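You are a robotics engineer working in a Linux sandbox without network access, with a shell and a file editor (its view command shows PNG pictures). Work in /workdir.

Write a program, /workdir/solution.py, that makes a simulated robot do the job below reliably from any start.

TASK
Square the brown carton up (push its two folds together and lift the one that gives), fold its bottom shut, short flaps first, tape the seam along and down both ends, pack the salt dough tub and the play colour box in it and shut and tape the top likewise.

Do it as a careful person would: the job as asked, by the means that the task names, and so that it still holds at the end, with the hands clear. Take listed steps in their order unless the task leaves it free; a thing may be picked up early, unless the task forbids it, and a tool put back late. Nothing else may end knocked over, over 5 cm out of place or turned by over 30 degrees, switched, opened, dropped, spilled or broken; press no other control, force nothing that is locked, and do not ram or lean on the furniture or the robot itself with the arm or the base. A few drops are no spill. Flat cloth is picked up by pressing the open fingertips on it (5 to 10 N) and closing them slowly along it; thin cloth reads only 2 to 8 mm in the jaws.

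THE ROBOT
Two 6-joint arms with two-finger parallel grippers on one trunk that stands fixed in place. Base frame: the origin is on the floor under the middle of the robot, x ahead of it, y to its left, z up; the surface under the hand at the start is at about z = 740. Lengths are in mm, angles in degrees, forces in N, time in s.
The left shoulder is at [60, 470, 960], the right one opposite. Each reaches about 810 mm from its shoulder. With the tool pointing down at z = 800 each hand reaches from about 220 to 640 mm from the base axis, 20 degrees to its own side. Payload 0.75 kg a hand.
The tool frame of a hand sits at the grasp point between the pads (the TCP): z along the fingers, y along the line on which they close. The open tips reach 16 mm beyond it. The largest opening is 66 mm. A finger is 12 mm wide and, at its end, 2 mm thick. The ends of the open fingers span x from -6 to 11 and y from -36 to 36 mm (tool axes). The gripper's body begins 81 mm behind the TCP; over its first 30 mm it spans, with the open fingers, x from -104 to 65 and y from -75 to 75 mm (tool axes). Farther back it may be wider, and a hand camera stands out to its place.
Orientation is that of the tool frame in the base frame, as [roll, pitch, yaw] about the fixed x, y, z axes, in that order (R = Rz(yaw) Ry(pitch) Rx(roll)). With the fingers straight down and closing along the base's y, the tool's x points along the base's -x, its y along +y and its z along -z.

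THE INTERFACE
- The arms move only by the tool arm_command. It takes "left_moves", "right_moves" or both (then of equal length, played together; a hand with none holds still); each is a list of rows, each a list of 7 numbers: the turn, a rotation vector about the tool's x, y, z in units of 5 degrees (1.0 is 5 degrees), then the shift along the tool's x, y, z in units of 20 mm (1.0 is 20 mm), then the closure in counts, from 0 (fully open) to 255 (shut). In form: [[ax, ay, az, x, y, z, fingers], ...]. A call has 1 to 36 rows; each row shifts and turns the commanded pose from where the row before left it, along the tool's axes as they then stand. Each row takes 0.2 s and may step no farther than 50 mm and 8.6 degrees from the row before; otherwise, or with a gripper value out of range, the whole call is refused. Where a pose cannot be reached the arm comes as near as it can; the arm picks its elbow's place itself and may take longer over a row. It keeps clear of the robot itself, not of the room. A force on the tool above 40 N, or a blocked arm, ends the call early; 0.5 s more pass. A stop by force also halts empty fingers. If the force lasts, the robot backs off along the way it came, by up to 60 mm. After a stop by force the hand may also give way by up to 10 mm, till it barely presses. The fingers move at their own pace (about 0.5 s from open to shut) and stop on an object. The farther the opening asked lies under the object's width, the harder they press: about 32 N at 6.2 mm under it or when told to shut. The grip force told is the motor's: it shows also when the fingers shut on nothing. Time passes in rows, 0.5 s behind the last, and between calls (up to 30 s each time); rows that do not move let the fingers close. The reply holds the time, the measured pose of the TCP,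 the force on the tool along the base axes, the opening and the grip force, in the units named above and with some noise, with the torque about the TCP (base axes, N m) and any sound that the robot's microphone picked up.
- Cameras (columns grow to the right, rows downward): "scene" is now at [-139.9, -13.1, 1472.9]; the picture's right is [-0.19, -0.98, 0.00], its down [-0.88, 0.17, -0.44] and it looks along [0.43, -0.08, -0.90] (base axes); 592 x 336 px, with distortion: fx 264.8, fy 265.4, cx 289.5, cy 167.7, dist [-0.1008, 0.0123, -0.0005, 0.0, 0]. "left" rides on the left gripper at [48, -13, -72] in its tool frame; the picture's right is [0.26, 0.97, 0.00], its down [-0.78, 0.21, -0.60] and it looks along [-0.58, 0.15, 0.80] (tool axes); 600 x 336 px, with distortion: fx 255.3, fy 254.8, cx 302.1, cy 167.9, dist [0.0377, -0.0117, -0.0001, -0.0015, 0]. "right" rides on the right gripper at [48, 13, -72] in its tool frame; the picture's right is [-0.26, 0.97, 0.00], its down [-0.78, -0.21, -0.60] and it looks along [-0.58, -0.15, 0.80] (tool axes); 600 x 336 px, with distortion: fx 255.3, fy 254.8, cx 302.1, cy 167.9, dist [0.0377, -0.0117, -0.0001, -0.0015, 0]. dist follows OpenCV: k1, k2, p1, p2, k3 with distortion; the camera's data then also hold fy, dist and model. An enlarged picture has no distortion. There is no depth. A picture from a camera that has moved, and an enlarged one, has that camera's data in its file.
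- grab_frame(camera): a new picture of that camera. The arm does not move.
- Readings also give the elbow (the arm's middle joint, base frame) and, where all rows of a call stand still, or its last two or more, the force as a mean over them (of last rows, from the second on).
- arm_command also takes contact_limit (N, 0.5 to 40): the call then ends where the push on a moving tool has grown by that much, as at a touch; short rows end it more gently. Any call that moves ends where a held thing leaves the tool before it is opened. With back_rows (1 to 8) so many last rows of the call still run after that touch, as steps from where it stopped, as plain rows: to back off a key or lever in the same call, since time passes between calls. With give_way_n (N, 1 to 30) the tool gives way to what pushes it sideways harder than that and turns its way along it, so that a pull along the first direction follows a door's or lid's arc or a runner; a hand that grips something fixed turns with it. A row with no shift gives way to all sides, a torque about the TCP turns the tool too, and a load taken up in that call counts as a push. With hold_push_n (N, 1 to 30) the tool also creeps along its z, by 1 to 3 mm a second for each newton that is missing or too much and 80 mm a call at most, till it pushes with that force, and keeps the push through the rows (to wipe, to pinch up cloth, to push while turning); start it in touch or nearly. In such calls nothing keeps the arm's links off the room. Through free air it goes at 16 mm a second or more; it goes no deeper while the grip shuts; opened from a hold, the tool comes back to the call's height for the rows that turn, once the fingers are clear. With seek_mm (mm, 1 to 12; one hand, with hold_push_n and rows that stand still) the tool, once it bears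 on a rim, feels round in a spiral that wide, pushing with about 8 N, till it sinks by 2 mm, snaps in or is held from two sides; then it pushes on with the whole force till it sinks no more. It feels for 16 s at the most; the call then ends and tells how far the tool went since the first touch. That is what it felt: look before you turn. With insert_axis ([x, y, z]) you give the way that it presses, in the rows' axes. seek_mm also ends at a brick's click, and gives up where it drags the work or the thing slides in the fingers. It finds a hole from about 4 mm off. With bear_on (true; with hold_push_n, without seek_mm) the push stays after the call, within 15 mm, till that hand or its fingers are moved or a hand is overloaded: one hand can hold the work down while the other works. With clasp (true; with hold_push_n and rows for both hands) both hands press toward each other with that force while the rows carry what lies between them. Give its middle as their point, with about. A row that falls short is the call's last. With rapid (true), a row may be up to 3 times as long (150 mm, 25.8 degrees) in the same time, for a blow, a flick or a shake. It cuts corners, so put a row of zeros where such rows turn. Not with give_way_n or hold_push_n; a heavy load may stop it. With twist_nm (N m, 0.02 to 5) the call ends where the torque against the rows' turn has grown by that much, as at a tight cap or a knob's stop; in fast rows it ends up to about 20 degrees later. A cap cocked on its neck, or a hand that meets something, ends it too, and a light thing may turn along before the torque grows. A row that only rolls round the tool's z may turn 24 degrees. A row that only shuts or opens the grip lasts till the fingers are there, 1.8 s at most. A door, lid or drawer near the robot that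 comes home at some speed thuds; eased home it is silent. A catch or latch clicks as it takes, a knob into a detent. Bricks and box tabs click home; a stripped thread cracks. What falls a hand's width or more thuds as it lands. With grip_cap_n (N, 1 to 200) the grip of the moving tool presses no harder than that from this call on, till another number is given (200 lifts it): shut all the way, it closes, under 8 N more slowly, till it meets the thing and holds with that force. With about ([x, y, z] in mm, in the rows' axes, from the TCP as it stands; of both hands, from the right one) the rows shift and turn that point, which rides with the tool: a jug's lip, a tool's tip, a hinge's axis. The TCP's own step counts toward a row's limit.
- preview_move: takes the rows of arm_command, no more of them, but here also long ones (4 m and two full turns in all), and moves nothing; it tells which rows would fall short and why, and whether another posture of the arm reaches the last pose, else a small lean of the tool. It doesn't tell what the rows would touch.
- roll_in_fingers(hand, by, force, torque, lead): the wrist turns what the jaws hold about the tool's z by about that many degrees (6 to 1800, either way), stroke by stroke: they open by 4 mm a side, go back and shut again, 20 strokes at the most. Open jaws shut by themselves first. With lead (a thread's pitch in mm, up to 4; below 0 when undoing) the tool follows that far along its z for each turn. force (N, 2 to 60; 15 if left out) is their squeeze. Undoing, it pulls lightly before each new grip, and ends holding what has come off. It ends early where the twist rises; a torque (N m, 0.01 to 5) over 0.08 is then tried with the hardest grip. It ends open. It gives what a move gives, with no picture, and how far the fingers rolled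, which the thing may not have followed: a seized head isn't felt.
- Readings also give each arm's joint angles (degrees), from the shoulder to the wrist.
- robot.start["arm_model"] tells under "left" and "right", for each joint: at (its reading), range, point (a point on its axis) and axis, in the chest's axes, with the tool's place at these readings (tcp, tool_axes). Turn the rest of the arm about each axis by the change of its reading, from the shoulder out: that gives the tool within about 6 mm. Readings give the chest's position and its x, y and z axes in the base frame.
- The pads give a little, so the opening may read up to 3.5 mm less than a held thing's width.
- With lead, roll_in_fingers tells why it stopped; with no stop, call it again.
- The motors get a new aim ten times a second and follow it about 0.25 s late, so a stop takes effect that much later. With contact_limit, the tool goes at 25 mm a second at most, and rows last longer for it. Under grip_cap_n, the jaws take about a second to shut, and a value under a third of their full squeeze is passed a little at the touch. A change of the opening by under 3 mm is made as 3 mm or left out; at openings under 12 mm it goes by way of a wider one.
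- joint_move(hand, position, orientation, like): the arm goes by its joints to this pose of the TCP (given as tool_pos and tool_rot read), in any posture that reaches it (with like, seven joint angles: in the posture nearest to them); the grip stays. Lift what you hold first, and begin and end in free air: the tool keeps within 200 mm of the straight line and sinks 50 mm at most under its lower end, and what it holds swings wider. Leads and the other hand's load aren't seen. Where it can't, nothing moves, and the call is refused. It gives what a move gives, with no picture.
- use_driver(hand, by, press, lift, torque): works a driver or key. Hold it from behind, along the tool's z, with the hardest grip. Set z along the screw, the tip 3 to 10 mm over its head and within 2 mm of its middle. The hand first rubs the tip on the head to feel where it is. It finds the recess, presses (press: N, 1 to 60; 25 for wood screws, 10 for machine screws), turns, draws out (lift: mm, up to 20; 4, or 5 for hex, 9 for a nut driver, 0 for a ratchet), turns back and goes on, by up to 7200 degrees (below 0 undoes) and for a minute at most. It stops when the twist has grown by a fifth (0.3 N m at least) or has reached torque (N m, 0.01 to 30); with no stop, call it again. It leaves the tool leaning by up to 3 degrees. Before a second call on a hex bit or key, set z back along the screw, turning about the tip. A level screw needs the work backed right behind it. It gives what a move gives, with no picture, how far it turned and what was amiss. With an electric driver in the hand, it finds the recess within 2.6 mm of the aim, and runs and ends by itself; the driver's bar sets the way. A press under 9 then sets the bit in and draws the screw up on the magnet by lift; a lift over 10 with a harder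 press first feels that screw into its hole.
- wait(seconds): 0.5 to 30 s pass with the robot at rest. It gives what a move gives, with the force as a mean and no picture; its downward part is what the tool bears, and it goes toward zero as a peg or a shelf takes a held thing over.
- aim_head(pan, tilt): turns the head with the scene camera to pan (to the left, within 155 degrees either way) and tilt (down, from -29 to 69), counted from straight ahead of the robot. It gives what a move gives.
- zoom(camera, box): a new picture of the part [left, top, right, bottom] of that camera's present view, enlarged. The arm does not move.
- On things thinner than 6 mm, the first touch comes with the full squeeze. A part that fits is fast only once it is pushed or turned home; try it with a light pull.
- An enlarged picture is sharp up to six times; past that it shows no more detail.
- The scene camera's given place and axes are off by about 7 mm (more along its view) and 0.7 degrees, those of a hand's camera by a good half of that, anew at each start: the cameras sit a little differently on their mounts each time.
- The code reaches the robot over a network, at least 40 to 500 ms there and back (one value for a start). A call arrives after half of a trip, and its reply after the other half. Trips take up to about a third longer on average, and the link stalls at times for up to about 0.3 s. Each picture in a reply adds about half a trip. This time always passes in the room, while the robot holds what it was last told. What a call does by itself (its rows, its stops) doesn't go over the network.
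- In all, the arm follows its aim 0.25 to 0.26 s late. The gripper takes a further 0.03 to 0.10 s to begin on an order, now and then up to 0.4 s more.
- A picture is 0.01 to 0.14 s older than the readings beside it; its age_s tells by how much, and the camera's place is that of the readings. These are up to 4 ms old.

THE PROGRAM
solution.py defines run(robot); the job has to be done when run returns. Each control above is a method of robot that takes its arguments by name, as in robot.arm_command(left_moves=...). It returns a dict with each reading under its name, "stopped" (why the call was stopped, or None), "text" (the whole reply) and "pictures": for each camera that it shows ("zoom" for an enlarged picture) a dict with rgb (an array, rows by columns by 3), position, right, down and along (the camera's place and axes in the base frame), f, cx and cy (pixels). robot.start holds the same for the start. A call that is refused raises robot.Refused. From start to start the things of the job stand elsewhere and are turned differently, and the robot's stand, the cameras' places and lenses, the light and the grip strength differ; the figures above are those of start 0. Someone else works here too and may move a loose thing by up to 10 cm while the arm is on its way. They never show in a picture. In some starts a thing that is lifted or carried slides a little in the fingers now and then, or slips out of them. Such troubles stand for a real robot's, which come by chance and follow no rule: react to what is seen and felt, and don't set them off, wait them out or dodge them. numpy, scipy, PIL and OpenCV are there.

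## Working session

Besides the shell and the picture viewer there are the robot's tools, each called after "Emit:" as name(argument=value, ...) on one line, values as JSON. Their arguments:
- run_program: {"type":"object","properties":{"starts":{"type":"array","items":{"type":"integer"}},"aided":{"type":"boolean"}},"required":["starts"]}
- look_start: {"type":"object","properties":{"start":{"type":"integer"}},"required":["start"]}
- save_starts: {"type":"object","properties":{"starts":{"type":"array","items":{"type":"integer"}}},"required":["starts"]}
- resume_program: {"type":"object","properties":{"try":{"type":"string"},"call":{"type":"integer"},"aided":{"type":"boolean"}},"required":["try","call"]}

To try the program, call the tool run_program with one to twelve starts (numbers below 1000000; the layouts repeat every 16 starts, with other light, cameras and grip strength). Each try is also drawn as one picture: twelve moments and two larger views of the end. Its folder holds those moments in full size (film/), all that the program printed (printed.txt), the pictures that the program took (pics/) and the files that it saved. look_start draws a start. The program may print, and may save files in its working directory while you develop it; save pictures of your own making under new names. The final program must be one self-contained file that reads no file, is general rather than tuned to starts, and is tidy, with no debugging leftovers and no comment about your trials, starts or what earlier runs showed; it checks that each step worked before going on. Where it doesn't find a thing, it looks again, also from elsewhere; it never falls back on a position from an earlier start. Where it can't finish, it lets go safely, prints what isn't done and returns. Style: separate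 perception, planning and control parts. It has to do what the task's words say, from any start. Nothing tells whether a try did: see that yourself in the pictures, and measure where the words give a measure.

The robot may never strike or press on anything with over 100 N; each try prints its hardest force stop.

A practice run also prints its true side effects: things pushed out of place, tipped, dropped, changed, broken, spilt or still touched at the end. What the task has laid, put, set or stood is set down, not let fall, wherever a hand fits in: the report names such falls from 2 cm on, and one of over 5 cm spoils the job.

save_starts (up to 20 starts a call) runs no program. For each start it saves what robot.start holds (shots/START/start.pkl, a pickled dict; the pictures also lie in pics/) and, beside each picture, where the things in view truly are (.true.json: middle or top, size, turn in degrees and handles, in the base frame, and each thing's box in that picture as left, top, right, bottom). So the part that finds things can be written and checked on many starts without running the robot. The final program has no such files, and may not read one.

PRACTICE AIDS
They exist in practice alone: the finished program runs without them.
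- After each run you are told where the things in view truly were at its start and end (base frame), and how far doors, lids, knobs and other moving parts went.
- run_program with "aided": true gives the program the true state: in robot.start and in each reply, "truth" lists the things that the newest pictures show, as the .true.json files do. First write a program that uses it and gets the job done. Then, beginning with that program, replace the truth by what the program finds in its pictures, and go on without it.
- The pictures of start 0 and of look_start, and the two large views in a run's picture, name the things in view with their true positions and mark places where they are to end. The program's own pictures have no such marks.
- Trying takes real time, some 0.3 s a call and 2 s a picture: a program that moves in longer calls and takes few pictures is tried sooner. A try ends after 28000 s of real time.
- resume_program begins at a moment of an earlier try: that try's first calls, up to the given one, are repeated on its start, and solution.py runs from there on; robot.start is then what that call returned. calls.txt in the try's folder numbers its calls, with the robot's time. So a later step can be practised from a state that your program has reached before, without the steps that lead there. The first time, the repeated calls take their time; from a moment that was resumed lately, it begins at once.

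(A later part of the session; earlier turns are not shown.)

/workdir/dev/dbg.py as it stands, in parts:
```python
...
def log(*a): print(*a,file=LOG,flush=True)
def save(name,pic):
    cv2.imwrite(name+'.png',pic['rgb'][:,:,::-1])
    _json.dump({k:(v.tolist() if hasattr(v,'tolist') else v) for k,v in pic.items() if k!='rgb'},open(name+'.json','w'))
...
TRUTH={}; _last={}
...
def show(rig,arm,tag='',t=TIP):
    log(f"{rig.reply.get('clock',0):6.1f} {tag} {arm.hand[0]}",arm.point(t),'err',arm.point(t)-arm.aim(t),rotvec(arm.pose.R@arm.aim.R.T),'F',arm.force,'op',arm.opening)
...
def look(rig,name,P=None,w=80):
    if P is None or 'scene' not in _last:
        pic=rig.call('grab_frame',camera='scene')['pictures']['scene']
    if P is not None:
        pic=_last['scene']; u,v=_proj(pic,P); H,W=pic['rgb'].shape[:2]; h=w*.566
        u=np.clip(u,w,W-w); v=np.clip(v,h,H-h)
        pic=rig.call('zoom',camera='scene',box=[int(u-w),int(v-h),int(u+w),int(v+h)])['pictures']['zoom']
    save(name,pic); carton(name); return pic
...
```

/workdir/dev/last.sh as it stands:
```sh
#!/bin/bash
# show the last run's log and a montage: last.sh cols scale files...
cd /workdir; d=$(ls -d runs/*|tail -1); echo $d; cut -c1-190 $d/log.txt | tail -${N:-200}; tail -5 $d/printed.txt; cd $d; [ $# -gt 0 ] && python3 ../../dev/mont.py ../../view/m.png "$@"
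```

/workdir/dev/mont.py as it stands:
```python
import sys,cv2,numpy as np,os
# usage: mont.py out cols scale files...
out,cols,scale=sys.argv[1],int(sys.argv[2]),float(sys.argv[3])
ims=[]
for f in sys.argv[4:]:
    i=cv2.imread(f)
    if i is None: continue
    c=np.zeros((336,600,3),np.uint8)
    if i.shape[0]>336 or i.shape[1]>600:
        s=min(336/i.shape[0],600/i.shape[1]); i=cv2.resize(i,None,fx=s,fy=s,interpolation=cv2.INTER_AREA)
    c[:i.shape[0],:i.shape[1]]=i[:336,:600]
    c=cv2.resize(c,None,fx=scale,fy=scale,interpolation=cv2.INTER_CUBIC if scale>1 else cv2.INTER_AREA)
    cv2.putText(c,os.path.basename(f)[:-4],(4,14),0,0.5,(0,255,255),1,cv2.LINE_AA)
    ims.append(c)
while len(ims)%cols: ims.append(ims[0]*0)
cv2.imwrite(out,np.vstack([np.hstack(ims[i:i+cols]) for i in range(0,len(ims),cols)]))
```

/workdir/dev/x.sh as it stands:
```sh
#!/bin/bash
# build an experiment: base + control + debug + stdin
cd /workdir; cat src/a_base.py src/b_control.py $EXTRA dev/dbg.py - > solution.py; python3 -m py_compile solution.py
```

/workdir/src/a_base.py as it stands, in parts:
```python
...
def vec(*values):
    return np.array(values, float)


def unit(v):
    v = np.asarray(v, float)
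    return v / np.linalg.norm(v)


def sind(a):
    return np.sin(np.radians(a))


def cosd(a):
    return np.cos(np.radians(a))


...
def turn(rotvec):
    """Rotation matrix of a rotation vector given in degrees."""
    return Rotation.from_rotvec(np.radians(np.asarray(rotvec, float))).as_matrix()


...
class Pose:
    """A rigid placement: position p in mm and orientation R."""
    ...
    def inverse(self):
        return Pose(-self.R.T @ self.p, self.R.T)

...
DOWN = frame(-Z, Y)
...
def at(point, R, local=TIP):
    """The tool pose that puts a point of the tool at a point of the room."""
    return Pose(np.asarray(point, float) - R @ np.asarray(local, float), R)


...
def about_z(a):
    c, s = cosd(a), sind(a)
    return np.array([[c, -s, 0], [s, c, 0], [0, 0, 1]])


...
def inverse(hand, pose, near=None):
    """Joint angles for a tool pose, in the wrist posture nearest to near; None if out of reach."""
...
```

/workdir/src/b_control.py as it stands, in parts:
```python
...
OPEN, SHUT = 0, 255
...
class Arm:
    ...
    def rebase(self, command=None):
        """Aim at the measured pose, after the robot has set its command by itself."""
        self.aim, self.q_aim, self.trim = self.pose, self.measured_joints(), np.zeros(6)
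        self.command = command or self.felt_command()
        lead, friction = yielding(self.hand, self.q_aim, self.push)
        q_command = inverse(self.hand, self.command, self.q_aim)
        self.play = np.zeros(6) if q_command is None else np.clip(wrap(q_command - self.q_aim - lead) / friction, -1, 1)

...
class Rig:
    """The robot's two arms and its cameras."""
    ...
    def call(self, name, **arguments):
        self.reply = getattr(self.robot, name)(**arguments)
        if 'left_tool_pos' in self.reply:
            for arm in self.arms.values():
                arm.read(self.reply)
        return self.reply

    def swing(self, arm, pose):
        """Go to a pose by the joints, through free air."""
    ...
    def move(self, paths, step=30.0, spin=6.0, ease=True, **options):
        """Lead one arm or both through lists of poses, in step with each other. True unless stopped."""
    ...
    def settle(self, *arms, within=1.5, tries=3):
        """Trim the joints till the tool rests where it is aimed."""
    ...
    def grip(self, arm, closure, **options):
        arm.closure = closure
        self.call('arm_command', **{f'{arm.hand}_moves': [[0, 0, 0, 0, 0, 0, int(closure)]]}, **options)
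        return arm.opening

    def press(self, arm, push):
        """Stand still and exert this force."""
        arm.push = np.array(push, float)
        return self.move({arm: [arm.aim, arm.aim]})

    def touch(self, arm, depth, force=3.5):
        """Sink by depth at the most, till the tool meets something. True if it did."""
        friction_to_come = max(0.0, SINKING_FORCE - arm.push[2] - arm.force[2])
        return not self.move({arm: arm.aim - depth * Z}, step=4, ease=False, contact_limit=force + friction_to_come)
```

View /workdir/view/m.png

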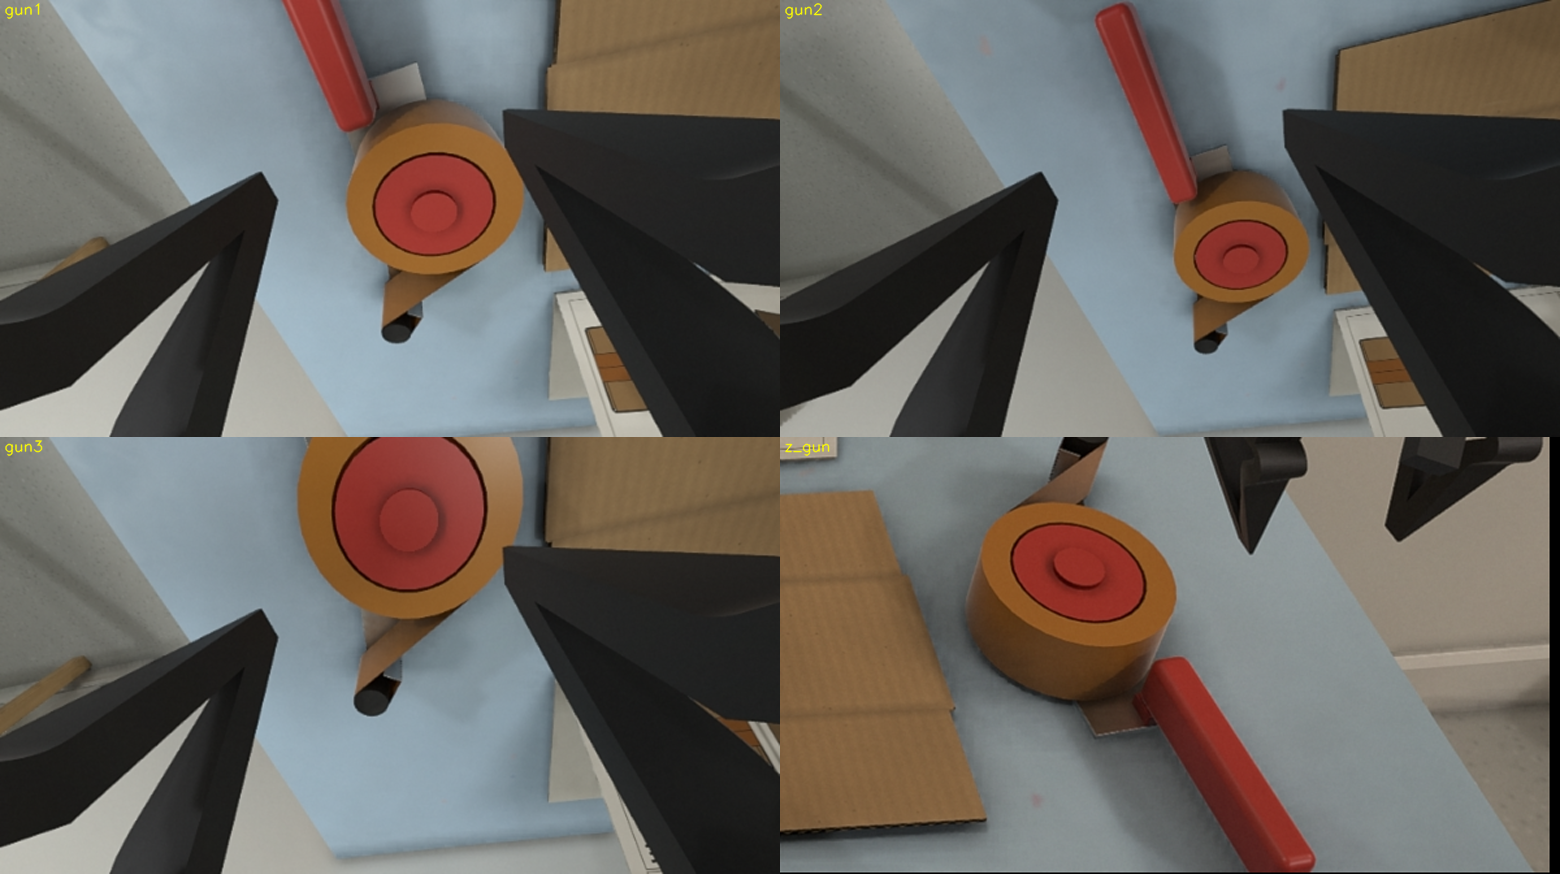

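```bash
cd /workdir/runs/003_start0; python3 -c "
import cv2,numpy as np
ims=[]
for n,(x,y) in (('gun1',(308,245)),('gun2',(330,258)),('gun3',(288,190))):
    im=cv2.imread(n+'.png')[y-45:y+35,x-45:x+45]
    im=cv2.resize(im,None,fx=6,fy=6,interpolation=cv2.INTER_CUBIC)
    ims.append(np.clip((im/255.)**0.6*255,0,255).astype('uint8'))
top=np.hstack(ims)
l=cv2.imread('z_leaf.png'); l=cv2.resize(l,(top.shape[1]*2//3,int(l.shape[0]*top.shape[1]*2/3/l.shape[1])))
l=np.hstack([l,np.zeros((l.shape[0],top.shape[1]-l.shape[1],3),'uint8')])
cv2.imwrite('../../view/m.png',np.vstack([top,l]))
"; cat ../010_start12/log.txt | cut -c1-200 | head -60; tail -60 ../010_start12/solution.py
```

```text
   4.6  l cmd [303.5 -12.  827.6] err [ 2.   5.7 -0.6] [ 0.6 -0.1  0.7] F [-3.7, 10.7, 1.7] op 66.0
274.0 [279.2  -9.  739.3] [0.4, 1.2, 0.8]
276.0 [278.5  -7.9 739.3] [-2.6, 5.9, 0.5]
278.0 [277.8  -8.1 752.8] [-0.3, -0.4, -2.1]
  14.1  l cmd [303.5 -12.  777.4] err [-0.   2.1  3.2] [ 0.8 -0.3 -0.4] F [-2.7, 6.8, 1.1] op 66.0
   T  ([403.0, 5.0, 742.0], -90.0, 0) {'bbf': 0.0, 'btf': 0.0, 'bw': 178.0, 'fbf': 0.0, 'ftf': 0.0, 'lbf': 0.0, 'ltf': 0.0, 'lw': 2.0}
  16.0  r cmd [ 380.  -259.2  863.1] err [ 2.4 -0.1  6.7] [ 0.4 -0.7  0.1] F [1.2, 0.1, 3.1] op 0.0
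  17.7  r cmd [ 380.  -259.2  751.1] err [-0.2 -0.1  3.7] [ 0.7 -0.  -0.2] F [-2.9, -1.7, 3.5] op 0.0
  18.9  r cmd [ 380.  -237.2  751.1] err [-0.8 -2.5  2.4] [ 0.5 -0.  -0.1] F [-5.3, -2.9, 3.8] op 0.0
   T  ([403.0, 5.0, 742.0], -90.0, 0) {'bbf': 0.0, 'btf': 0.0, 'bw': 178.0, 'fbf': 0.0, 'ftf': 0.0, 'lbf': 0.0, 'ltf': 0.0, 'lw': 2.0}
  20.2  r cmd [ 378.  -230.9  772.9] err [ 0.  -2.9 -4.3] [ 0.2  0.8 -0.4] F [4.3, 1.1, -6.5] op 0.0
   T  ([404.0, 8.0, 742.0], -90.0, 0) {'bbf': 0.0, 'btf': 0.0, 'bw': 178.0, 'fbf': 0.0, 'ftf': 0.0, 'lbf': 0.0, 'ltf': 0.0, 'lw': 2.0}
  21.3  r cmd [ 378.  -228.4  786.1] err [ 0.4 -2.6 -4. ] [ 0.2  0.8 -0.5] F [3.9, 0.5, -7.1] op 0.0
   T  ([404.0, 8.0, 742.0], -90.0, 0) {'bbf': 0.0, 'btf': 0.0, 'bw': 178.0, 'fbf': 0.0, 'ftf': 0.0, 'lbf': 0.0, 'ltf': 0.0, 'lw': 2.0}
  22.4  r cmd [ 378.  -224.5  798.9] err [-1.5 -3.5 -4.9] [ 0.1  1.1 -0.5] F [-0.3, -0.6, -6.4] op 0.0
   T  ([404.0, 8.0, 742.0], -90.0, 0) {'bbf': 0.0, 'btf': 0.0, 'bw': 178.0, 'fbf': 0.0, 'ftf': 0.0, 'lbf': 0.0, 'ltf': 0.0, 'lw': 2.0}
  24.2  r cmd [ 380.  -269.2  793.1] err [ 0.   3.1 -2.3] [ 0.5  0.7 -0.1] F [5.4, 3.2, -5.0] op 0.0
   T  ([404.0, 8.0, 742.0], -90.0, 0) {'bbf': 0.0, 'btf': 0.0, 'bw': 178.0, 'fbf': 0.0, 'ftf': 0.0, 'lbf': 0.0, 'ltf': 0.0, 'lw': 2.0}
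   T  ([404.0, 8.0, 742.0], -90.0, 0) {'bbf': 0.0, 'btf': 0.0, 'bw': 178.0, 'fbf': 0.0, 'ftf': 0.0, 'lbf': 0.0, 'ltf': 0.0, 'lw': 2.0}
        if name: save(name,pic)
        return pic
    def zoom(s,name,P,w=70,cam='scene',pic=None):
        pic=pic or s.pic or s.grab('scene')
        u,v=proj(pic,P); H,W=pic['rgb'].shape[:2]; h=w*.566
        u=np.clip(u,w,W-w); v=np.clip(v,h,H-h)
        r=s.robot.zoom(camera=cam,box=[int(u-w),int(v-h),int(u+w),int(v+h)]); s.see(r)
        save(name,r['pictures']['zoom']); return r['pictures']['zoom']
    def carton(s,tag=''):
        T=s.truth; c=T.get('brown carton')
        log('   T',tag,c and (c['centre'],c['yaw'],c['tilt']),{''.join(w[0] for w in n.split()[2:]):t['now'] for n,t in sorted(T.items()) if 'now' in t and 'carton' in n})
SH={'left':np.array([60.,470,960]),'right':np.array([60.,-470,960])}
UP,FORE,HAND,BEND=305.9,300.,199.7,np.radians(11.23)
QLO=np.radians([-175,-104,2,-175,-105,-175]); QHI=np.radians([175,70,178,175,126,175])
def Rz(a): c,s=np.cos(a),np.sin(a); return np.array([[c,-s,0],[s,c,0],[0,0,1]])
def Ry(a): c,s=np.cos(a),np.sin(a); return np.array([[c,0,s],[0,1,0],[-s,0,c]])
def jq(h,a):
    q=np.radians([a[0],a[1],a[3],a[4],a[5],a[6]])
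    return q*np.array([-1,1,1,-1,1,-1]) if h=='left' else q
def fk(h,q):
    R1=Rz(q[0]); o=SH[h]; R2=R1@Ry(q[1]); e=o+R2@np.array([UP*np.sin(BEND),0,UP*np.cos(BEND)])
    R3=R2@Ry(q[2]); w=e+R3[:,2]*FORE; R4=R3@Rz(q[3]); R5=R4@Ry(q[4]); R6=R5@Rz(q[5]); p=w+R6[:,2]*HAND
    ax=[R1[:,2],R1[:,1],R2[:,1],R3[:,2],R4[:,1],R5[:,2]]; at=[o,o,e,w,w,w]
    J=np.array([np.r_[np.cross(a,p-c)/1000,a] for a,c in zip(ax,at)]).T
    return p,R6,J,e,w
def ik(h,p,R,flip=False):
    w=np.array(p,float)-R[:,2]*HAND-SH[h]; q0=np.arctan2(w[1],w[0]); r=np.hypot(w[0],w[1]); d=np.linalg.norm(w)
    c=(d*d-UP*UP-FORE*FORE)/(2*UP*FORE)
    if abs(c)>1: return None
    el=np.arccos(c); q1=np.arctan2(r,w[2])-np.arctan2(FORE*np.sin(el),UP+FORE*np.cos(el))-BEND; q2=el+BEND
    M=(Rz(q0)@Ry(q1+q2)).T@R
    q4=np.arccos(np.clip(M[2,2],-1,1)); q3=np.arctan2(M[1,2],M[0,2]); q5=np.arctan2(M[2,1],-M[2,0])
    if flip: q4=-q4; q3-=np.pi*np.sign(q3); q5-=np.pi*np.sign(q5)
    return np.array([q0,q1,q2,q3,q4,q5])
def run(robot):
    b=B(robot)
    robot.aim_head(pan=-5,tilt=52); b.grab('scene')
    RL=rot([0,-22,0])@rot([0,0,-90])@D
    off=np.array([2,34*np.sign(-RL[0,1]),16.])
    def tl(p): return np.array(p)-RL@off
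    b.go('left',tl([278,-10,800]),RL,g=0)
    for x in np.arange(274,300,2.):
        b.go('left',tl([x,-10,765]),tag=None)
        b.go('left',tl([x,-10,730]),contact_limit=5,step=10,tag=None)
        t=b.pos('left')+b.rot('left')@off; log(x,t,b.r['left_wrist_force'])
        if x==274: z0=t[2]
        if t[2]>z0+2: break
    b.rel('left',(0,0,-3)); b.grab('left','l0'); b.carton()
    RR=rot([35,0,0])@D
    def tr(p): return np.array(p)-RR[:,2]*16
    b.go('right',tr([380,-250,850]),RR,g=255)
    b.go('right',tr([380,-250,738]),step=20)
    b.go('right',tr([380,-228,738]),step=10); b.zoom('s0',[403,-65,780],100); b.carton()
    for k,a in enumerate((8,14,20)):
        r=128
        b.go('right',tr([378,-95-r*np.cos(np.radians(a)),742+r*np.sin(np.radians(a))]),step=10)
        b.zoom(f's{k+1}',[403,-65,780],100); b.carton()
    b.grab('left','l1')
    b.go('right',tr([380,-260,780]),step=10); b.zoom(f's4',[403,-65,780],100); b.carton()
    robot.wait(seconds=10); b.grab('scene'); b.carton()
```

View /workdir/view/m.png

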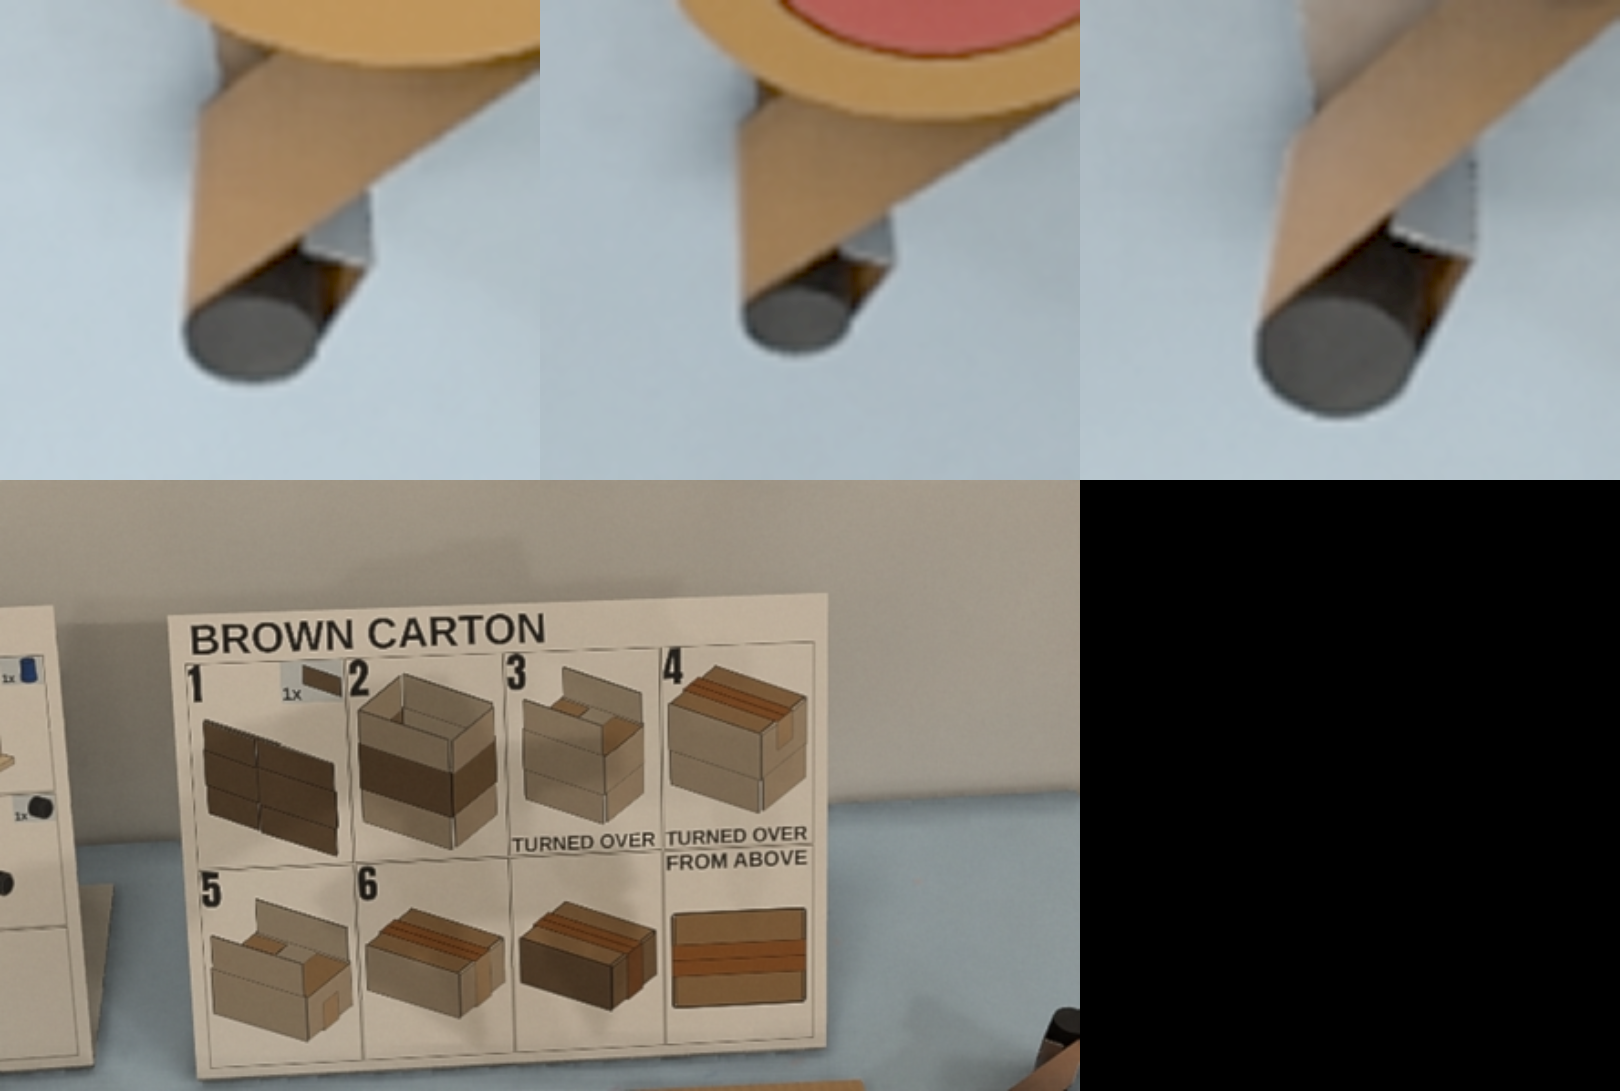

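```bash
cd /workdir; cat >> dev/dbg.py <<'EOF'
def true_gun(arm=None):
    g=TRUTH['red tape gun']; c=np.array(g['centre']); h=np.array(g['handles'][0])
    if arm is None: return Pose(c,about_z(g['yaw']))
    best=None
    for s in (1,-1):
        y=arm.pose.R[:,1]*s; x=unit(c-h); x=unit(x-y*(x@y)); R0=np.column_stack([x,y,np.cross(x,y)])
        def res(w):
            R=turn(w)@R0
            return np.r_[R@vec(-93,-18,0)-(h-c),np.degrees(np.arccos(np.clip(R[2,2],-1,1)))-g['tilt'],(R[:,1]-y)*3]
        r=least_squares(res,np.zeros(3)+.01)
        if best is None or r.cost<best[0]: best=(r.cost,turn(r.x)@R0)
    return Pose(c,best[1])
def gunlog(arm,tag=''):
    G=true_gun(arm); L=arm.pose.inverse()*G; g=TRUTH['red tape gun']
    log('   G',tag,g['centre'],g['yaw'],g['tilt'],'X',G.R[:,0]*100,'Z',G.R[:,2]*100,'tcp in gun',L.inverse().p,'toolz',L.R[2]*100,'roller',G(141.5,-50.5,0))
    return G
EOF
dev/x.sh <<'EOF'
def run(robot):
    rig=Rig(robot); L,R=rig.left,rig.right
    rig.swing(L,Pose((330,250,1000),DOWN)); rig.swing(R,Pose((330,-250,1000),DOWN))
    rig.call('aim_head',pan=-25,tilt=50); look(rig,'s0')
    G=true_gun()
    Rg=G.R@DOWN
    p=G(-95,-18,-6)
    rig.move({R:[Pose(p+120*Z,Rg)]}); rig.move({R:Pose(p,Rg)}); rig.settle(R); show(rig,R,'at')
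    rig.grip(R,SHUT); rig.grip(R,SHUT); show(rig,R,'gripped'); look(rig,'s1'); gunlog(R)
    piv=G(153,-18,-29); r=248
    for a in (15,30,45,60,75):
        R.push=vec(0,0,2.5)
        q=piv+G.R@vec(-r*cosd(a),0,r*sind(a))+(23*cosd(a))*Z+G.R[:,0]*23*sind(a)-G.R[:,0]*a*1.0
        rig.move({R:Pose(q,Rg)},step=20); show(rig,R,f'a{a}'); look(rig,f'a{a}',G(50,0,100),110); gunlog(R)
    R.push=vec(0,0,4.5)
    rig.move({R:R.aim+60*Z}); show(rig,R,'up'); look(rig,'up',G(50,0,150),110); gunlog(R)
    save('h',rig.call('grab_frame',camera='right')['pictures']['right'])
    for cap in (15,10,7):
        rig.grip(R,SHUT,grip_cap_n=cap); rig.call('wait',seconds=1); show(rig,R,f'cap{cap}'); look(rig,f'c{cap}',G(50,0,150),110); gunlog(R)
    rig.grip(R,SHUT,grip_cap_n=200)
    save('h2',rig.call('grab_frame',camera='right')['pictures']['right'])
EOF
```

```text
(no output)
```

Emit:
run_program(starts=[12], aided=true)

```text
start 12: the program ran to its end; ended at 30 s after 34 calls; force stops 0; side effects: parcel gun is still touched; picture: runs/022_start12/film.png
truly, at the start (base frame, mm): brown carton middle [403.0, 5.0, 742.0], turned -90.0 degrees; salt dough tub middle [442.0, 196.0, 771.0], turned 13.0 degrees; brown carton inside top [361.0, 5.0, 813.0], turned -90.0 degrees; play colour box middle [466.0, 296.0, 765.0], turned -91.0 degrees; brown carton back bottom flap middle [319.0, -135.0, 751.0], turned to 0.0 degrees (shut 90.0, open 0.0); brown carton back wall middle [403.0, -135.0, 751.0], turned to 178.0 degrees (shut 90.0, open 0.0); brown carton front bottom flap middle [319.0, 5.0, 742.0], turned to 0.0 degrees (shut 90.0, open 0.0); brown carton left bottom flap middle [323.0, 35.0, 748.0], turned to 0.0 degrees (shut 90.0, open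 0.0); brown carton back top flap middle [487.0, -135.0, 751.0], turned to 0.0 degrees (shut 90.0, open 0.0); brown carton left wall middle [403.0, 35.0, 748.0], turned to 2.0 degrees (shut 90.0, open 0.0); brown carton front top flap middle [487.0, 5.0, 742.0], turned to 0.0 degrees (shut 90.0, open 0.0); brown carton left top flap middle [483.0, 35.0, 748.0], turned to 0.0 degrees (shut 90.0, open 0.0); pin cap middle [423.0, 450.0, 749.0], turned 90.0 degrees; press piston middle [528.0, 445.0, 777.0], turned 90.0 degrees; noodle die middle [328.0, 450.0, 747.0], turned 90.0 degrees; red tape gun middle [442.0, -371.0, 769.0], turned 10.0 degrees
truly, at the end (base frame, mm): brown carton middle [403.0, 5.0, 742.0], turned -90.0 degrees; salt dough tub middle [442.0, 196.0, 771.0], turned 13.0 degrees; brown carton inside top [361.0, 5.0, 813.0], turned -90.0 degrees; play colour box middle [466.0, 296.0, 765.0], turned -91.0 degrees; red tape gun middle [483.0, -357.0, 941.0], turned 149.0 degrees; noodle die middle [328.0, 450.0, 747.0], turned 90.0 degrees; brown carton left bottom flap middle [323.0, 35.0, 748.0], turned to 0.0 degrees (shut 90.0, open 0.0); pin cap middle [423.0, 450.0, 749.0], turned 90.0 degrees; brown carton left wall middle [403.0, 35.0, 748.0], turned to 2.0 degrees (shut 90.0, open 0.0); brown carton front bottom flap middle [319.0, 5.0, 742.0], turned to 0.0 degrees (shut 90.0, open 0.0); press piston middle [528.0, 445.0, 777.0], turned 90.0 degrees; brown carton left top flap middle [483.0, 35.0, 748.0], turned to 0.0 degrees (shut 90.0, open 0.0); star die middle [338.0, 540.0, 747.0], turned 90.0 degrees; brown carton back top flap middle [487.0, -135.0, 751.0], turned to 0.0 degrees (shut 90.0, open 0.0); brown carton front top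 flap middle [487.0, 5.0, 742.0], turned to 0.0 degrees (shut 90.0, open 0.0); lever knob middle [433.0, 540.0, 757.0], turned 90.0 degrees
truly, parts that move: brown carton back bottom flap turns from 90 (shut) to 0 (open) degrees: 0 at the start, 0 to 0 on the way, 0 at the end; brown carton back wall turns from 90 (shut) to 0 (open) degrees: 178 at the start, 178 to 178 on the way, 178 at the end; brown carton front bottom flap turns from 90 (shut) to 0 (open) degrees: 0 at the start, 0 to 0 on the way, 0 at the end; brown carton left bottom flap turns from 90 (shut) to 0 (open) degrees: 0 at the start, 0 to 0 on the way, 0 at the end; brown carton back top flap turns from 90 (shut) to 0 (open) degrees: 0 at the start, 0 to 0 on the way, 0 at the end; brown carton left wall turns from 90 (shut) to 0 (open) degrees: 2 at the start, 2 to 2 on the way, 2 at the end; brown carton front top flap turns from 90 (shut) to 0 (open) degrees: 0 at the start, 0 to 0 on the way, 0 at the end; brown carton left top flap turns from 90 (shut) to 0 (open) degrees: 0 at the start, 0 to 0 on the way, 0 at the end
```

```bash
cd /workdir; dev/last.sh 3 0.9 a30.png a60.png up.png h.png c7.png h2.png | grep -v "   T "
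```

```text
runs/022_start12
   8.5 at r [ 352.2 -404.8  746.6] err [ 0.6  0.4 -0.4] [ 0.   0.  -0.1] F [-5.2 -2.2  1.3] op 66.0
  10.4 gripped r [ 353.7 -402.5  746.8] err [ 2.1  2.7 -0.2] [-0.  -0.4  0.9] F [-3.4 -1.3  0.6] op 22.8
   G  [443.0, -373.0, 769.0] 9.0 0 X [98.8 15.3  0. ] Z [ -0.   0. 100.] tcp in gun [-92.9 -15.4  -6.2] toolz [   0.7   -0.1 -100. ] roller [ 590.6 -401.2  769. ]
  12.1 a15 r [ 351.7 -401.9  810.9] err [0.7 3.4 0.5] [0.1 0.1 1.3] F [ 0.7  1.  -9.8] op 21.8
   G  [444.0, -377.0, 808.0] 5.0 15 X [ 96.4   7.4 -25.5] Z [25.7 -2.5 96.6] tcp in gun [-95.7 -18.   -4.8] toolz [ 25.3  -4.2 -96.7] roller [ 583.7 -416.8  769.8]
  13.7 a30 r [ 366.4 -400.2  867.9] err [ 0.4  2.5 -0. ] [ 0.1 -0.2  1.1] F [ 0.3  0.6 -8.3] op 21.8
   G  [452.0, -372.0, 841.0] 7.0 30 X [ 86.4   8.7 -49.6] Z [49.9 -1.5 86.7] tcp in gun [-97.7 -19.8  -5.1] toolz [ 49.9  -5.4 -86.5] roller [ 577.7 -409.9  768. ]
  15.2 a45 r [ 395.4 -396.8  915.1] err [ 0.6  0.8 -0.5] [-0.   0.1  0.6] F [-8.8 -1.1 -4.5] op 21.8
   G  [469.0, -367.0, 866.0] 9.0 44 X [ 71.5   9.7 -69.3] Z [69.3  4.  72. ] tcp in gun [-100.6  -20.    -5.3] toolz [ 69.2  -3.8 -72.1] roller [ 575.  -403.6  766. ]
  16.7 a60 r [ 434.4 -390.2  949.8] err [ 0.2  0.4 -0.5] [-0.   0.2  0.4] F [-9.9 -1.3 -5.8] op 21.8
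   G  [491.0, -360.0, 883.0] 12.0 59 X [ 51.    9.6 -85.5] Z [85.5  5.5 51.6] tcp in gun [-102.5  -20.1   -7.2] toolz [ 85.3  -5.5 -51.9] roller [ 568.  -396.6  759.3]
  18.2 a75 r [ 481.  -380.9  968.6] err [ 0.4  1.5 -0.9] [-0.1  0.4  0.4] F [-11.   -1.4  -6.2] op 21.8
   G  [523.0, -351.0, 892.0] 17.0 69 X [ 35.2   9.6 -93.1] Z [93.   7.8 35.9] tcp in gun [-103.8  -19.4   -8. ] toolz [ 92.9  -6.3 -36.6] roller [ 578.2 -387.5  757.1]
  19.6 up r [ 481.8 -381.7 1028.1] err [ 1.2  0.8 -1.4] [0.  0.  0.6] F [ 0.9  1.7 -9.7] op 21.6
   G  [494.0, -354.0, 941.0] 69.0 88 X [  2.9   7.5 -99.7] Z [99.5  9.3  3.6] tcp in gun [-105.2  -18.9  -11. ] toolz [99.7 -7.2 -3.6] roller [ 502.9 -393.5  796.3]
  22.7 cap15 r [ 482.7 -382.  1029.3] err [ 2.1  0.5 -0.2] [ 0.1 -0.3  0.6] F [ 4.2  1.3 -5.9] op 21.8
   G  [496.0, -354.0, 942.0] 66.0 87 X [  4.4   7.5 -99.6] Z [99.2 11.7  5.3] tcp in gun [-105.6  -18.9  -11.1] toolz [99.6 -6.9 -4.8] roller [ 508.4 -393.4  797.5]
  25.6 cap10 r [ 482.4 -382.3 1030.4] err [1.8 0.2 0.9] [ 0.1 -0.3  0.6] F [-0.2  0.1 -8.1] op 21.8
   G  [489.0, -355.0, 942.0] 112.0 91 X [ -2.7   6.5 -99.8] Z [99.  14.2 -1.7] tcp in gun [-105.7  -18.9  -12.3] toolz [99.7 -6.8  2.2] roller [ 492.3 -395.6  797.4]
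  28.6 cap7 r [ 482.6 -382.4 1031.5] err [2.  0.1 2. ] [ 0.1 -0.4  0.5] F [-1.2  0.4 -8.3] op 22.1
   G  [483.0, -357.0, 941.0] 150.0 95 X [ -9.1   4.5 -99.5] Z [99.2  9.6 -8.6] tcp in gun [-107.1  -19.5  -12.1] toolz [99.4 -5.3  9.3] roller [ 474.8 -400.8  797.5]
```

View /workdir/view/m.png

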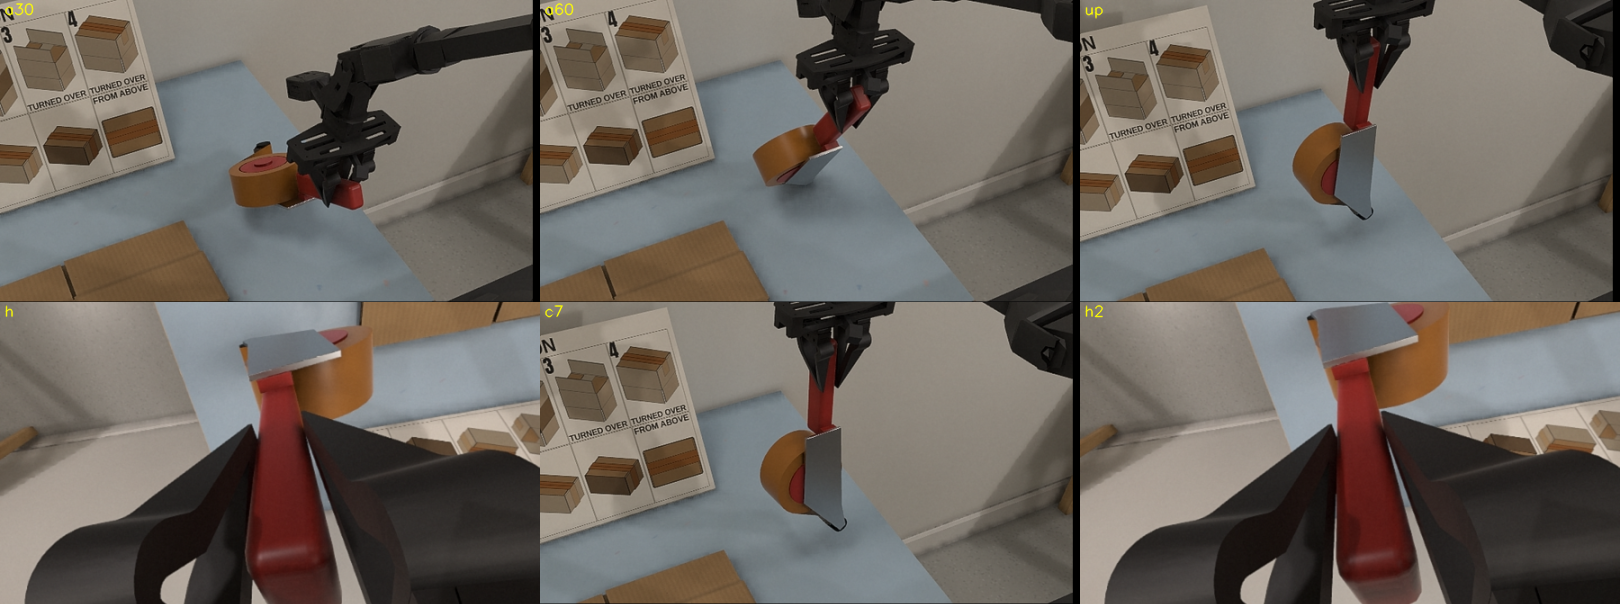

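```bash
cd /workdir; tail -8 runs/022_start12/calls.txt | cut -c1-150; dev/x.sh <<'EOF'
def run(robot):
    rig=Rig(robot); L,R=rig.left,rig.right
    R.push=vec(0,0,4.5); R.rebase()
    rig.grip(R,SHUT,grip_cap_n=200)
    rig.call('aim_head',pan=-10,tilt=55); look(rig,'s0'); G=gunlog(R)
    rl=R.pose.inverse()(G(141.5,-50.5,0)); log('roller local',rl)
    Rt=DOWN
    rig.move({R:at((390,-130,800),Rt,rl)},step=20); rig.settle(R); show(rig,R,'above',rl); look(rig,'a',(390,-170,800),70); gunlog(R)
    hit=rig.touch(R,60,force=4); show(rig,R,f'touch {hit}',rl); look(rig,'b',(390,-170,780),60); gunlog(R)
    rig.press(R,(0,0,-4)); show(rig,R,'press',rl)
    for k in range(5):
        rig.move({R:R.aim-18*Y},step=9); show(rig,R,f'roll',rl); look(rig,f'r{k}',(390,-170,780),60); gunlog(R)
    R.push=vec(0,0,4.5)
    for k in range(3):
        rig.move({R:R.aim+15*Z},step=9); show(rig,R,f'lift',rl); look(rig,f'l{k}',(390,-170,780),60); gunlog(R)
EOF
```

```text
27 24.1 s arm_command
28 25.6 s wait
29 25.7 s zoom
30 27.1 s arm_command
31 28.6 s wait
32 28.7 s zoom
33 30.0 s arm_command
34 30.1 s grab_frame
```

Emit:
resume_program(try="022_start12", call=20, aided=true)

```text
start 12: the program ran to its end; ended at 38 s after 25 calls; force stops 0; side effects: parcel gun is still touched; picture: runs/023_start12/film.png
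truly, at the start (base frame, mm): brown carton middle [403.0, 5.0, 742.0], turned -90.0 degrees; salt dough tub middle [442.0, 196.0, 771.0], turned 13.0 degrees; brown carton inside top [361.0, 5.0, 813.0], turned -90.0 degrees; play colour box middle [466.0, 296.0, 765.0], turned -91.0 degrees; brown carton back bottom flap middle [319.0, -135.0, 751.0], turned to 0.0 degrees (shut 90.0, open 0.0); brown carton back wall middle [403.0, -135.0, 751.0], turned to 178.0 degrees (shut 90.0, open 0.0); brown carton front bottom flap middle [319.0, 5.0, 742.0], turned to 0.0 degrees (shut 90.0, open 0.0); brown carton left bottom flap middle [323.0, 35.0, 748.0], turned to 0.0 degrees (shut 90.0, open 0.0); brown carton back top flap middle [487.0, -135.0, 751.0], turned to 0.0 degrees (shut 90.0, open 0.0); brown carton left wall middle [403.0, 35.0, 748.0], turned to 2.0 degrees (shut 90.0, open 0.0); brown carton front top flap middle [487.0, 5.0, 742.0], turned to 0.0 degrees (shut 90.0, open 0.0); brown carton left top flap middle [483.0, 35.0, 748.0], turned to 0.0 degrees (shut 90.0, open 0.0); pin cap middle [423.0, 450.0, 749.0], turned 90.0 degrees; press piston middle [528.0, 445.0, 777.0], turned 90.0 degrees; noodle die middle [328.0, 450.0, 747.0], turned 90.0 degrees; red tape gun middle [442.0, -371.0, 769.0], turned 10.0 degrees
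truly, at the end (base frame, mm): brown carton middle [403.0, 5.0, 742.0], turned -90.0 degrees; salt dough tub middle [442.0, 196.0, 771.0], turned 13.0 degrees; brown carton inside top [361.0, 5.0, 813.0], turned -90.0 degrees; play colour box middle [466.0, 296.0, 765.0], turned -91.0 degrees; red tape gun middle [314.0, -179.0, 945.0], turned 12.0 degrees; brown carton back bottom flap middle [319.0, -135.0, 750.0], turned to 0.4 degrees (shut 90.0, open 0.0); noodle die middle [328.0, 450.0, 747.0], turned 90.0 degrees; brown carton back wall middle [403.0, -135.0, 751.0], turned to 178.0 degrees (shut 90.0, open 0.0); brown carton left bottom flap middle [323.0, 35.0, 748.0], turned to 0.0 degrees (shut 90.0, open 0.0); pin cap middle [423.0, 450.0, 749.0], turned 90.0 degrees; brown carton left wall middle [403.0, 35.0, 748.0], turned to 2.0 degrees (shut 90.0, open 0.0); brown carton front bottom flap middle [319.0, 5.0, 742.0], turned to 0.0 degrees (shut 90.0, open 0.0); press piston middle [528.0, 445.0, 777.0], turned 90.0 degrees; brown carton back top flap middle [487.0, -135.0, 751.0], turned to 0.0 degrees (shut 90.0, open 0.0); brown carton left top flap middle [483.0, 35.0, 748.0], turned to 0.0 degrees (shut 90.0, open 0.0); star die middle [338.0, 540.0, 747.0], turned 90.0 degrees
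truly, parts that move: brown carton back bottom flap turns from 90 (shut) to 0 (open) degrees: 0 at the start, 0 to 0.5 on the way, 0.4 at the end; brown carton back wall turns from 90 (shut) to 0 (open) degrees: 178 at the start, 178 to 178 on the way, 178 at the end; brown carton front bottom flap turns from 90 (shut) to 0 (open) degrees: 0 at the start, 0 to 0 on the way, 0 at the end; brown carton left bottom flap turns from 90 (shut) to 0 (open) degrees: 0 at the start, 0 to 0 on the way, 0 at the end; brown carton back top flap turns from 90 (shut) to 0 (open) degrees: 0 at the start, 0 to 0 on the way, 0 at the end; brown carton left wall turns from 90 (shut) to 0 (open) degrees: 2 at the start, 2 to 2 on the way, 2 at the end; brown carton front top flap turns from 90 (shut) to 0 (open) degrees: 0 at the start, 0 to 0 on the way, -0 at the end; brown carton left top flap turns from 90 (shut) to 0 (open) degrees: 0 at the start, 0 to 0 on the way, 0 at the end
```

```bash
cd /workdir; dev/last.sh 3 0.9 a.png b.png r1.png r4.png l0.png l2.png 
```

```text
runs/023_start12
   T s0 ([403.0, 5.0, 742.0], -90.0, 0) bbf=0 btf=0 bw=178 fbf=0 lbf=0 ltf=0 lw=2
   G  [525.0, -351.0, 892.0] 17.0 69 X [ 35.2   9.6 -93.1] Z [93.   7.8 35.9] tcp in gun [-104.2  -19.5   -7.7] toolz [ 93.2  -6.2 -35.8] roller [ 580.2 -387.5  757.1]
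roller local [-93.7 -24.  228.2]
  25.5 above r [ 388.2 -128.9  799. ] err [-1.8  1.1 -1. ] [ 0.2  0.3 -0.5] F [ -5.5 -10.   -7.7] op 21.6
   T a ([403.0, 5.0, 742.0], -90.0, 0) bbf=0 btf=0 bw=178 fbf=0 ftf=0 lbf=0 ltf=0 lw=2 rbf=-0
   G  [321.0, -88.0, 927.0] 8.0 80 X [ 17.5   2.  -98.4] Z [98.4 -3.6 17.4] tcp in gun [-103.8  -15.1   -6.6] toolz [ 98.4  -2.2 -17.9] roller [ 344.1 -135.7  786.4]
  28.0 touch True r [ 387.5 -128.1  776.9] err [0. 0. 0.] [0. 0. 0.] F [-2.4 -3.5 -2.7] op 21.8
   T b ([403.0, 5.0, 745.0], -90.0, 2) bbf=0 btf=0 bw=178 fbf=0 ftf=-0 lbf=0 ltf=0 lw=2 rbf=0
   G  [320.0, -90.0, 905.0] 1.0 80 X [ 17.5  -0.1 -98.5] Z [98.1 -8.6 17.5] tcp in gun [-103.2  -15.3   -6.4] toolz [ 98.4  -1.1 -17.7] roller [ 340.5 -140.4  765. ]
  29.1 press r [ 385.1 -127.9  776. ] err [-2.4  0.2 -0.9] [ 0.   0.3 -0. ] F [0.3 1.  6.3] op 21.8
  30.1 roll r [ 382.6 -149.5  772.9] err [-4.9 -3.3 -4. ] [-0.2  0.8  0.1] F [5.5 8.7 3.9] op 21.8
   T r0 ([403.0, 5.0, 745.0], -90.0, 2) bbf=0 btf=0 bw=178 fbf=0 ftf=-0 lbf=0 ltf=0 lw=2 rbf=0
   G  [322.0, -111.0, 903.0] -1.0 78 X [ 21.   -1.  -97.8] Z [ 96.9 -12.9  21. ] tcp in gun [-103.3  -16.2   -5.8] toolz [ 97.4  -2.  -22.5] roller [ 345.2 -162.5  763.8]
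  31.2 roll r [ 382.8 -168.1  772.1] err [-4.7 -4.  -4.8] [-0.3  0.8  0.2] F [4.7 8.1 3.8] op 21.8
   T r1 ([403.0, 5.0, 745.0], -90.0, 2) bbf=0 btf=0 bw=178 fbf=0 ftf=-0 lbf=0 ltf=0 lw=2 rbf=0
   G  [322.0, -129.0, 903.0] 0.0 77 X [ 22.5  -1.1 -97.4] Z [97.3 -5.  22.6] tcp in gun [-102.6  -16.2   -5.5] toolz [ 97.1  -0.3 -24.1] roller [ 351.3 -181.   765.1]
  32.3 roll r [ 382.6 -185.9  771.2] err [-4.9 -3.8 -5.7] [-0.3  0.8  0.2] F [5.2 9.1 4.2] op 21.8
   T r2 ([403.0, 5.0, 745.0], -90.0, 2) bbf=0 btf=0 bw=178 fbf=0 ftf=-0 lbf=0 ltf=0 lw=2 rbf=0
   G  [323.0, -147.0, 902.0] 0.0 77 X [ 22.8  -1.  -97.4] Z [ 96.3 -14.3  22.7] tcp in gun [-103.   -16.4   -4.9] toolz [ 97.   -2.6 -24.2] roller [ 348.1 -198.5  763.1]
  33.4 roll r [ 382.2 -204.7  770.4] err [-5.3 -4.5 -6.5] [-0.3  0.9  0.1] F [4.8 8.5 3.2] op 21.8
   T r3 ([403.0, 5.0, 745.0], -90.0, 2) bbf=0 btf=0 bw=178 fbf=0 ftf=-0 lbf=0 ltf=0 lw=2 rbf=0
   G  [323.0, -165.0, 902.0] 1.0 76 X [ 24.2  -1.  -97. ] Z [97.  -2.8 24.2] tcp in gun [-102.4  -16.3   -5.3] toolz [ 96.6   0.1 -25.9] roller [ 355.7 -216.9  764.9]
  34.5 roll r [ 380.6 -223.3  769.6] err [-6.9 -5.2 -7.3] [-0.5  1.1  0. ] F [5.2 8.  1.8] op 21.8
   T r4 ([403.0, 5.0, 745.0], -90.0, 2) bbf=0 btf=0 bw=178 fbf=0 ftf=-0 lbf=0 ltf=0 lw=2 rbf=0
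   G  [322.0, -182.0, 901.0] 0.0 76 X [ 24.2  -0.2 -97. ] Z [97.  -1.5 24.2] tcp in gun [-102.9  -16.1   -5.2] toolz [ 96.5  -0.8 -26.2] roller [ 355.5 -232.7  763.6]
  35.6 lift r [ 381.7 -223.1  786.1] err [-5.8 -5.  -5.8] [-0.4  1.1  0.2] F [-0.1  1.5 -9.3] op 21.8
   T l0 ([403.0, 5.0, 742.0], -90.0, 0) bbf=0 btf=0 bw=178 fbf=0 ftf=-0 lbf=0 ltf=0 lw=2 rbf=0
   G  [314.0, -180.0, 915.0] 11.0 82 X [ 14.1   2.1 -99. ] Z [98.9 -4.8 14. ] tcp in gun [-103.4  -16.5   -6. ] toolz [ 98.7  -3.2 -16. ] roller [ 331.7 -227.5  773.6]
  36.7 lift r [ 381.8 -223.   801.6] err [-5.7 -4.9 -5.3] [-0.4  1.1  0.2] F [ 0.2  1.6 -8.9] op 21.6
   T l1 ([403.0, 5.0, 742.0], -90.0, 0) bbf=0 btf=0 bw=178 fbf=0 ftf=-0 lbf=0 ltf=0 lw=2 rbf=0
   G  [314.0, -179.0, 930.0] 12.0 82 X [ 14.1   2.1 -99. ] Z [98.9 -4.8 14. ] tcp in gun [-103.9  -17.3   -5.7] toolz [ 98.7  -3.2 -16. ] roller [ 331.7 -226.5  788.6]
  37.8 lift r [ 382.7 -222.9  816. ] err [-4.8 -4.8 -5.9] [-0.4  1.1  0.2] F [ 0.3  1.9 -8.3] op 21.6
   T l2 ([403.0, 5.0, 742.0], -90.0, 0) bbf=0 btf=0 bw=178 fbf=0 ftf=-0 lbf=0 ltf=0 lw=2 rbf=0
   G  [314.0, -179.0, 945.0] 12.0 82 X [ 14.1   2.3 -99. ] Z [98.9 -5.5 14. ] tcp in gun [-103.3  -17.    -4.8] toolz [ 98.6  -3.5 -16. ] roller [ 331.4 -226.2  803.4]
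```

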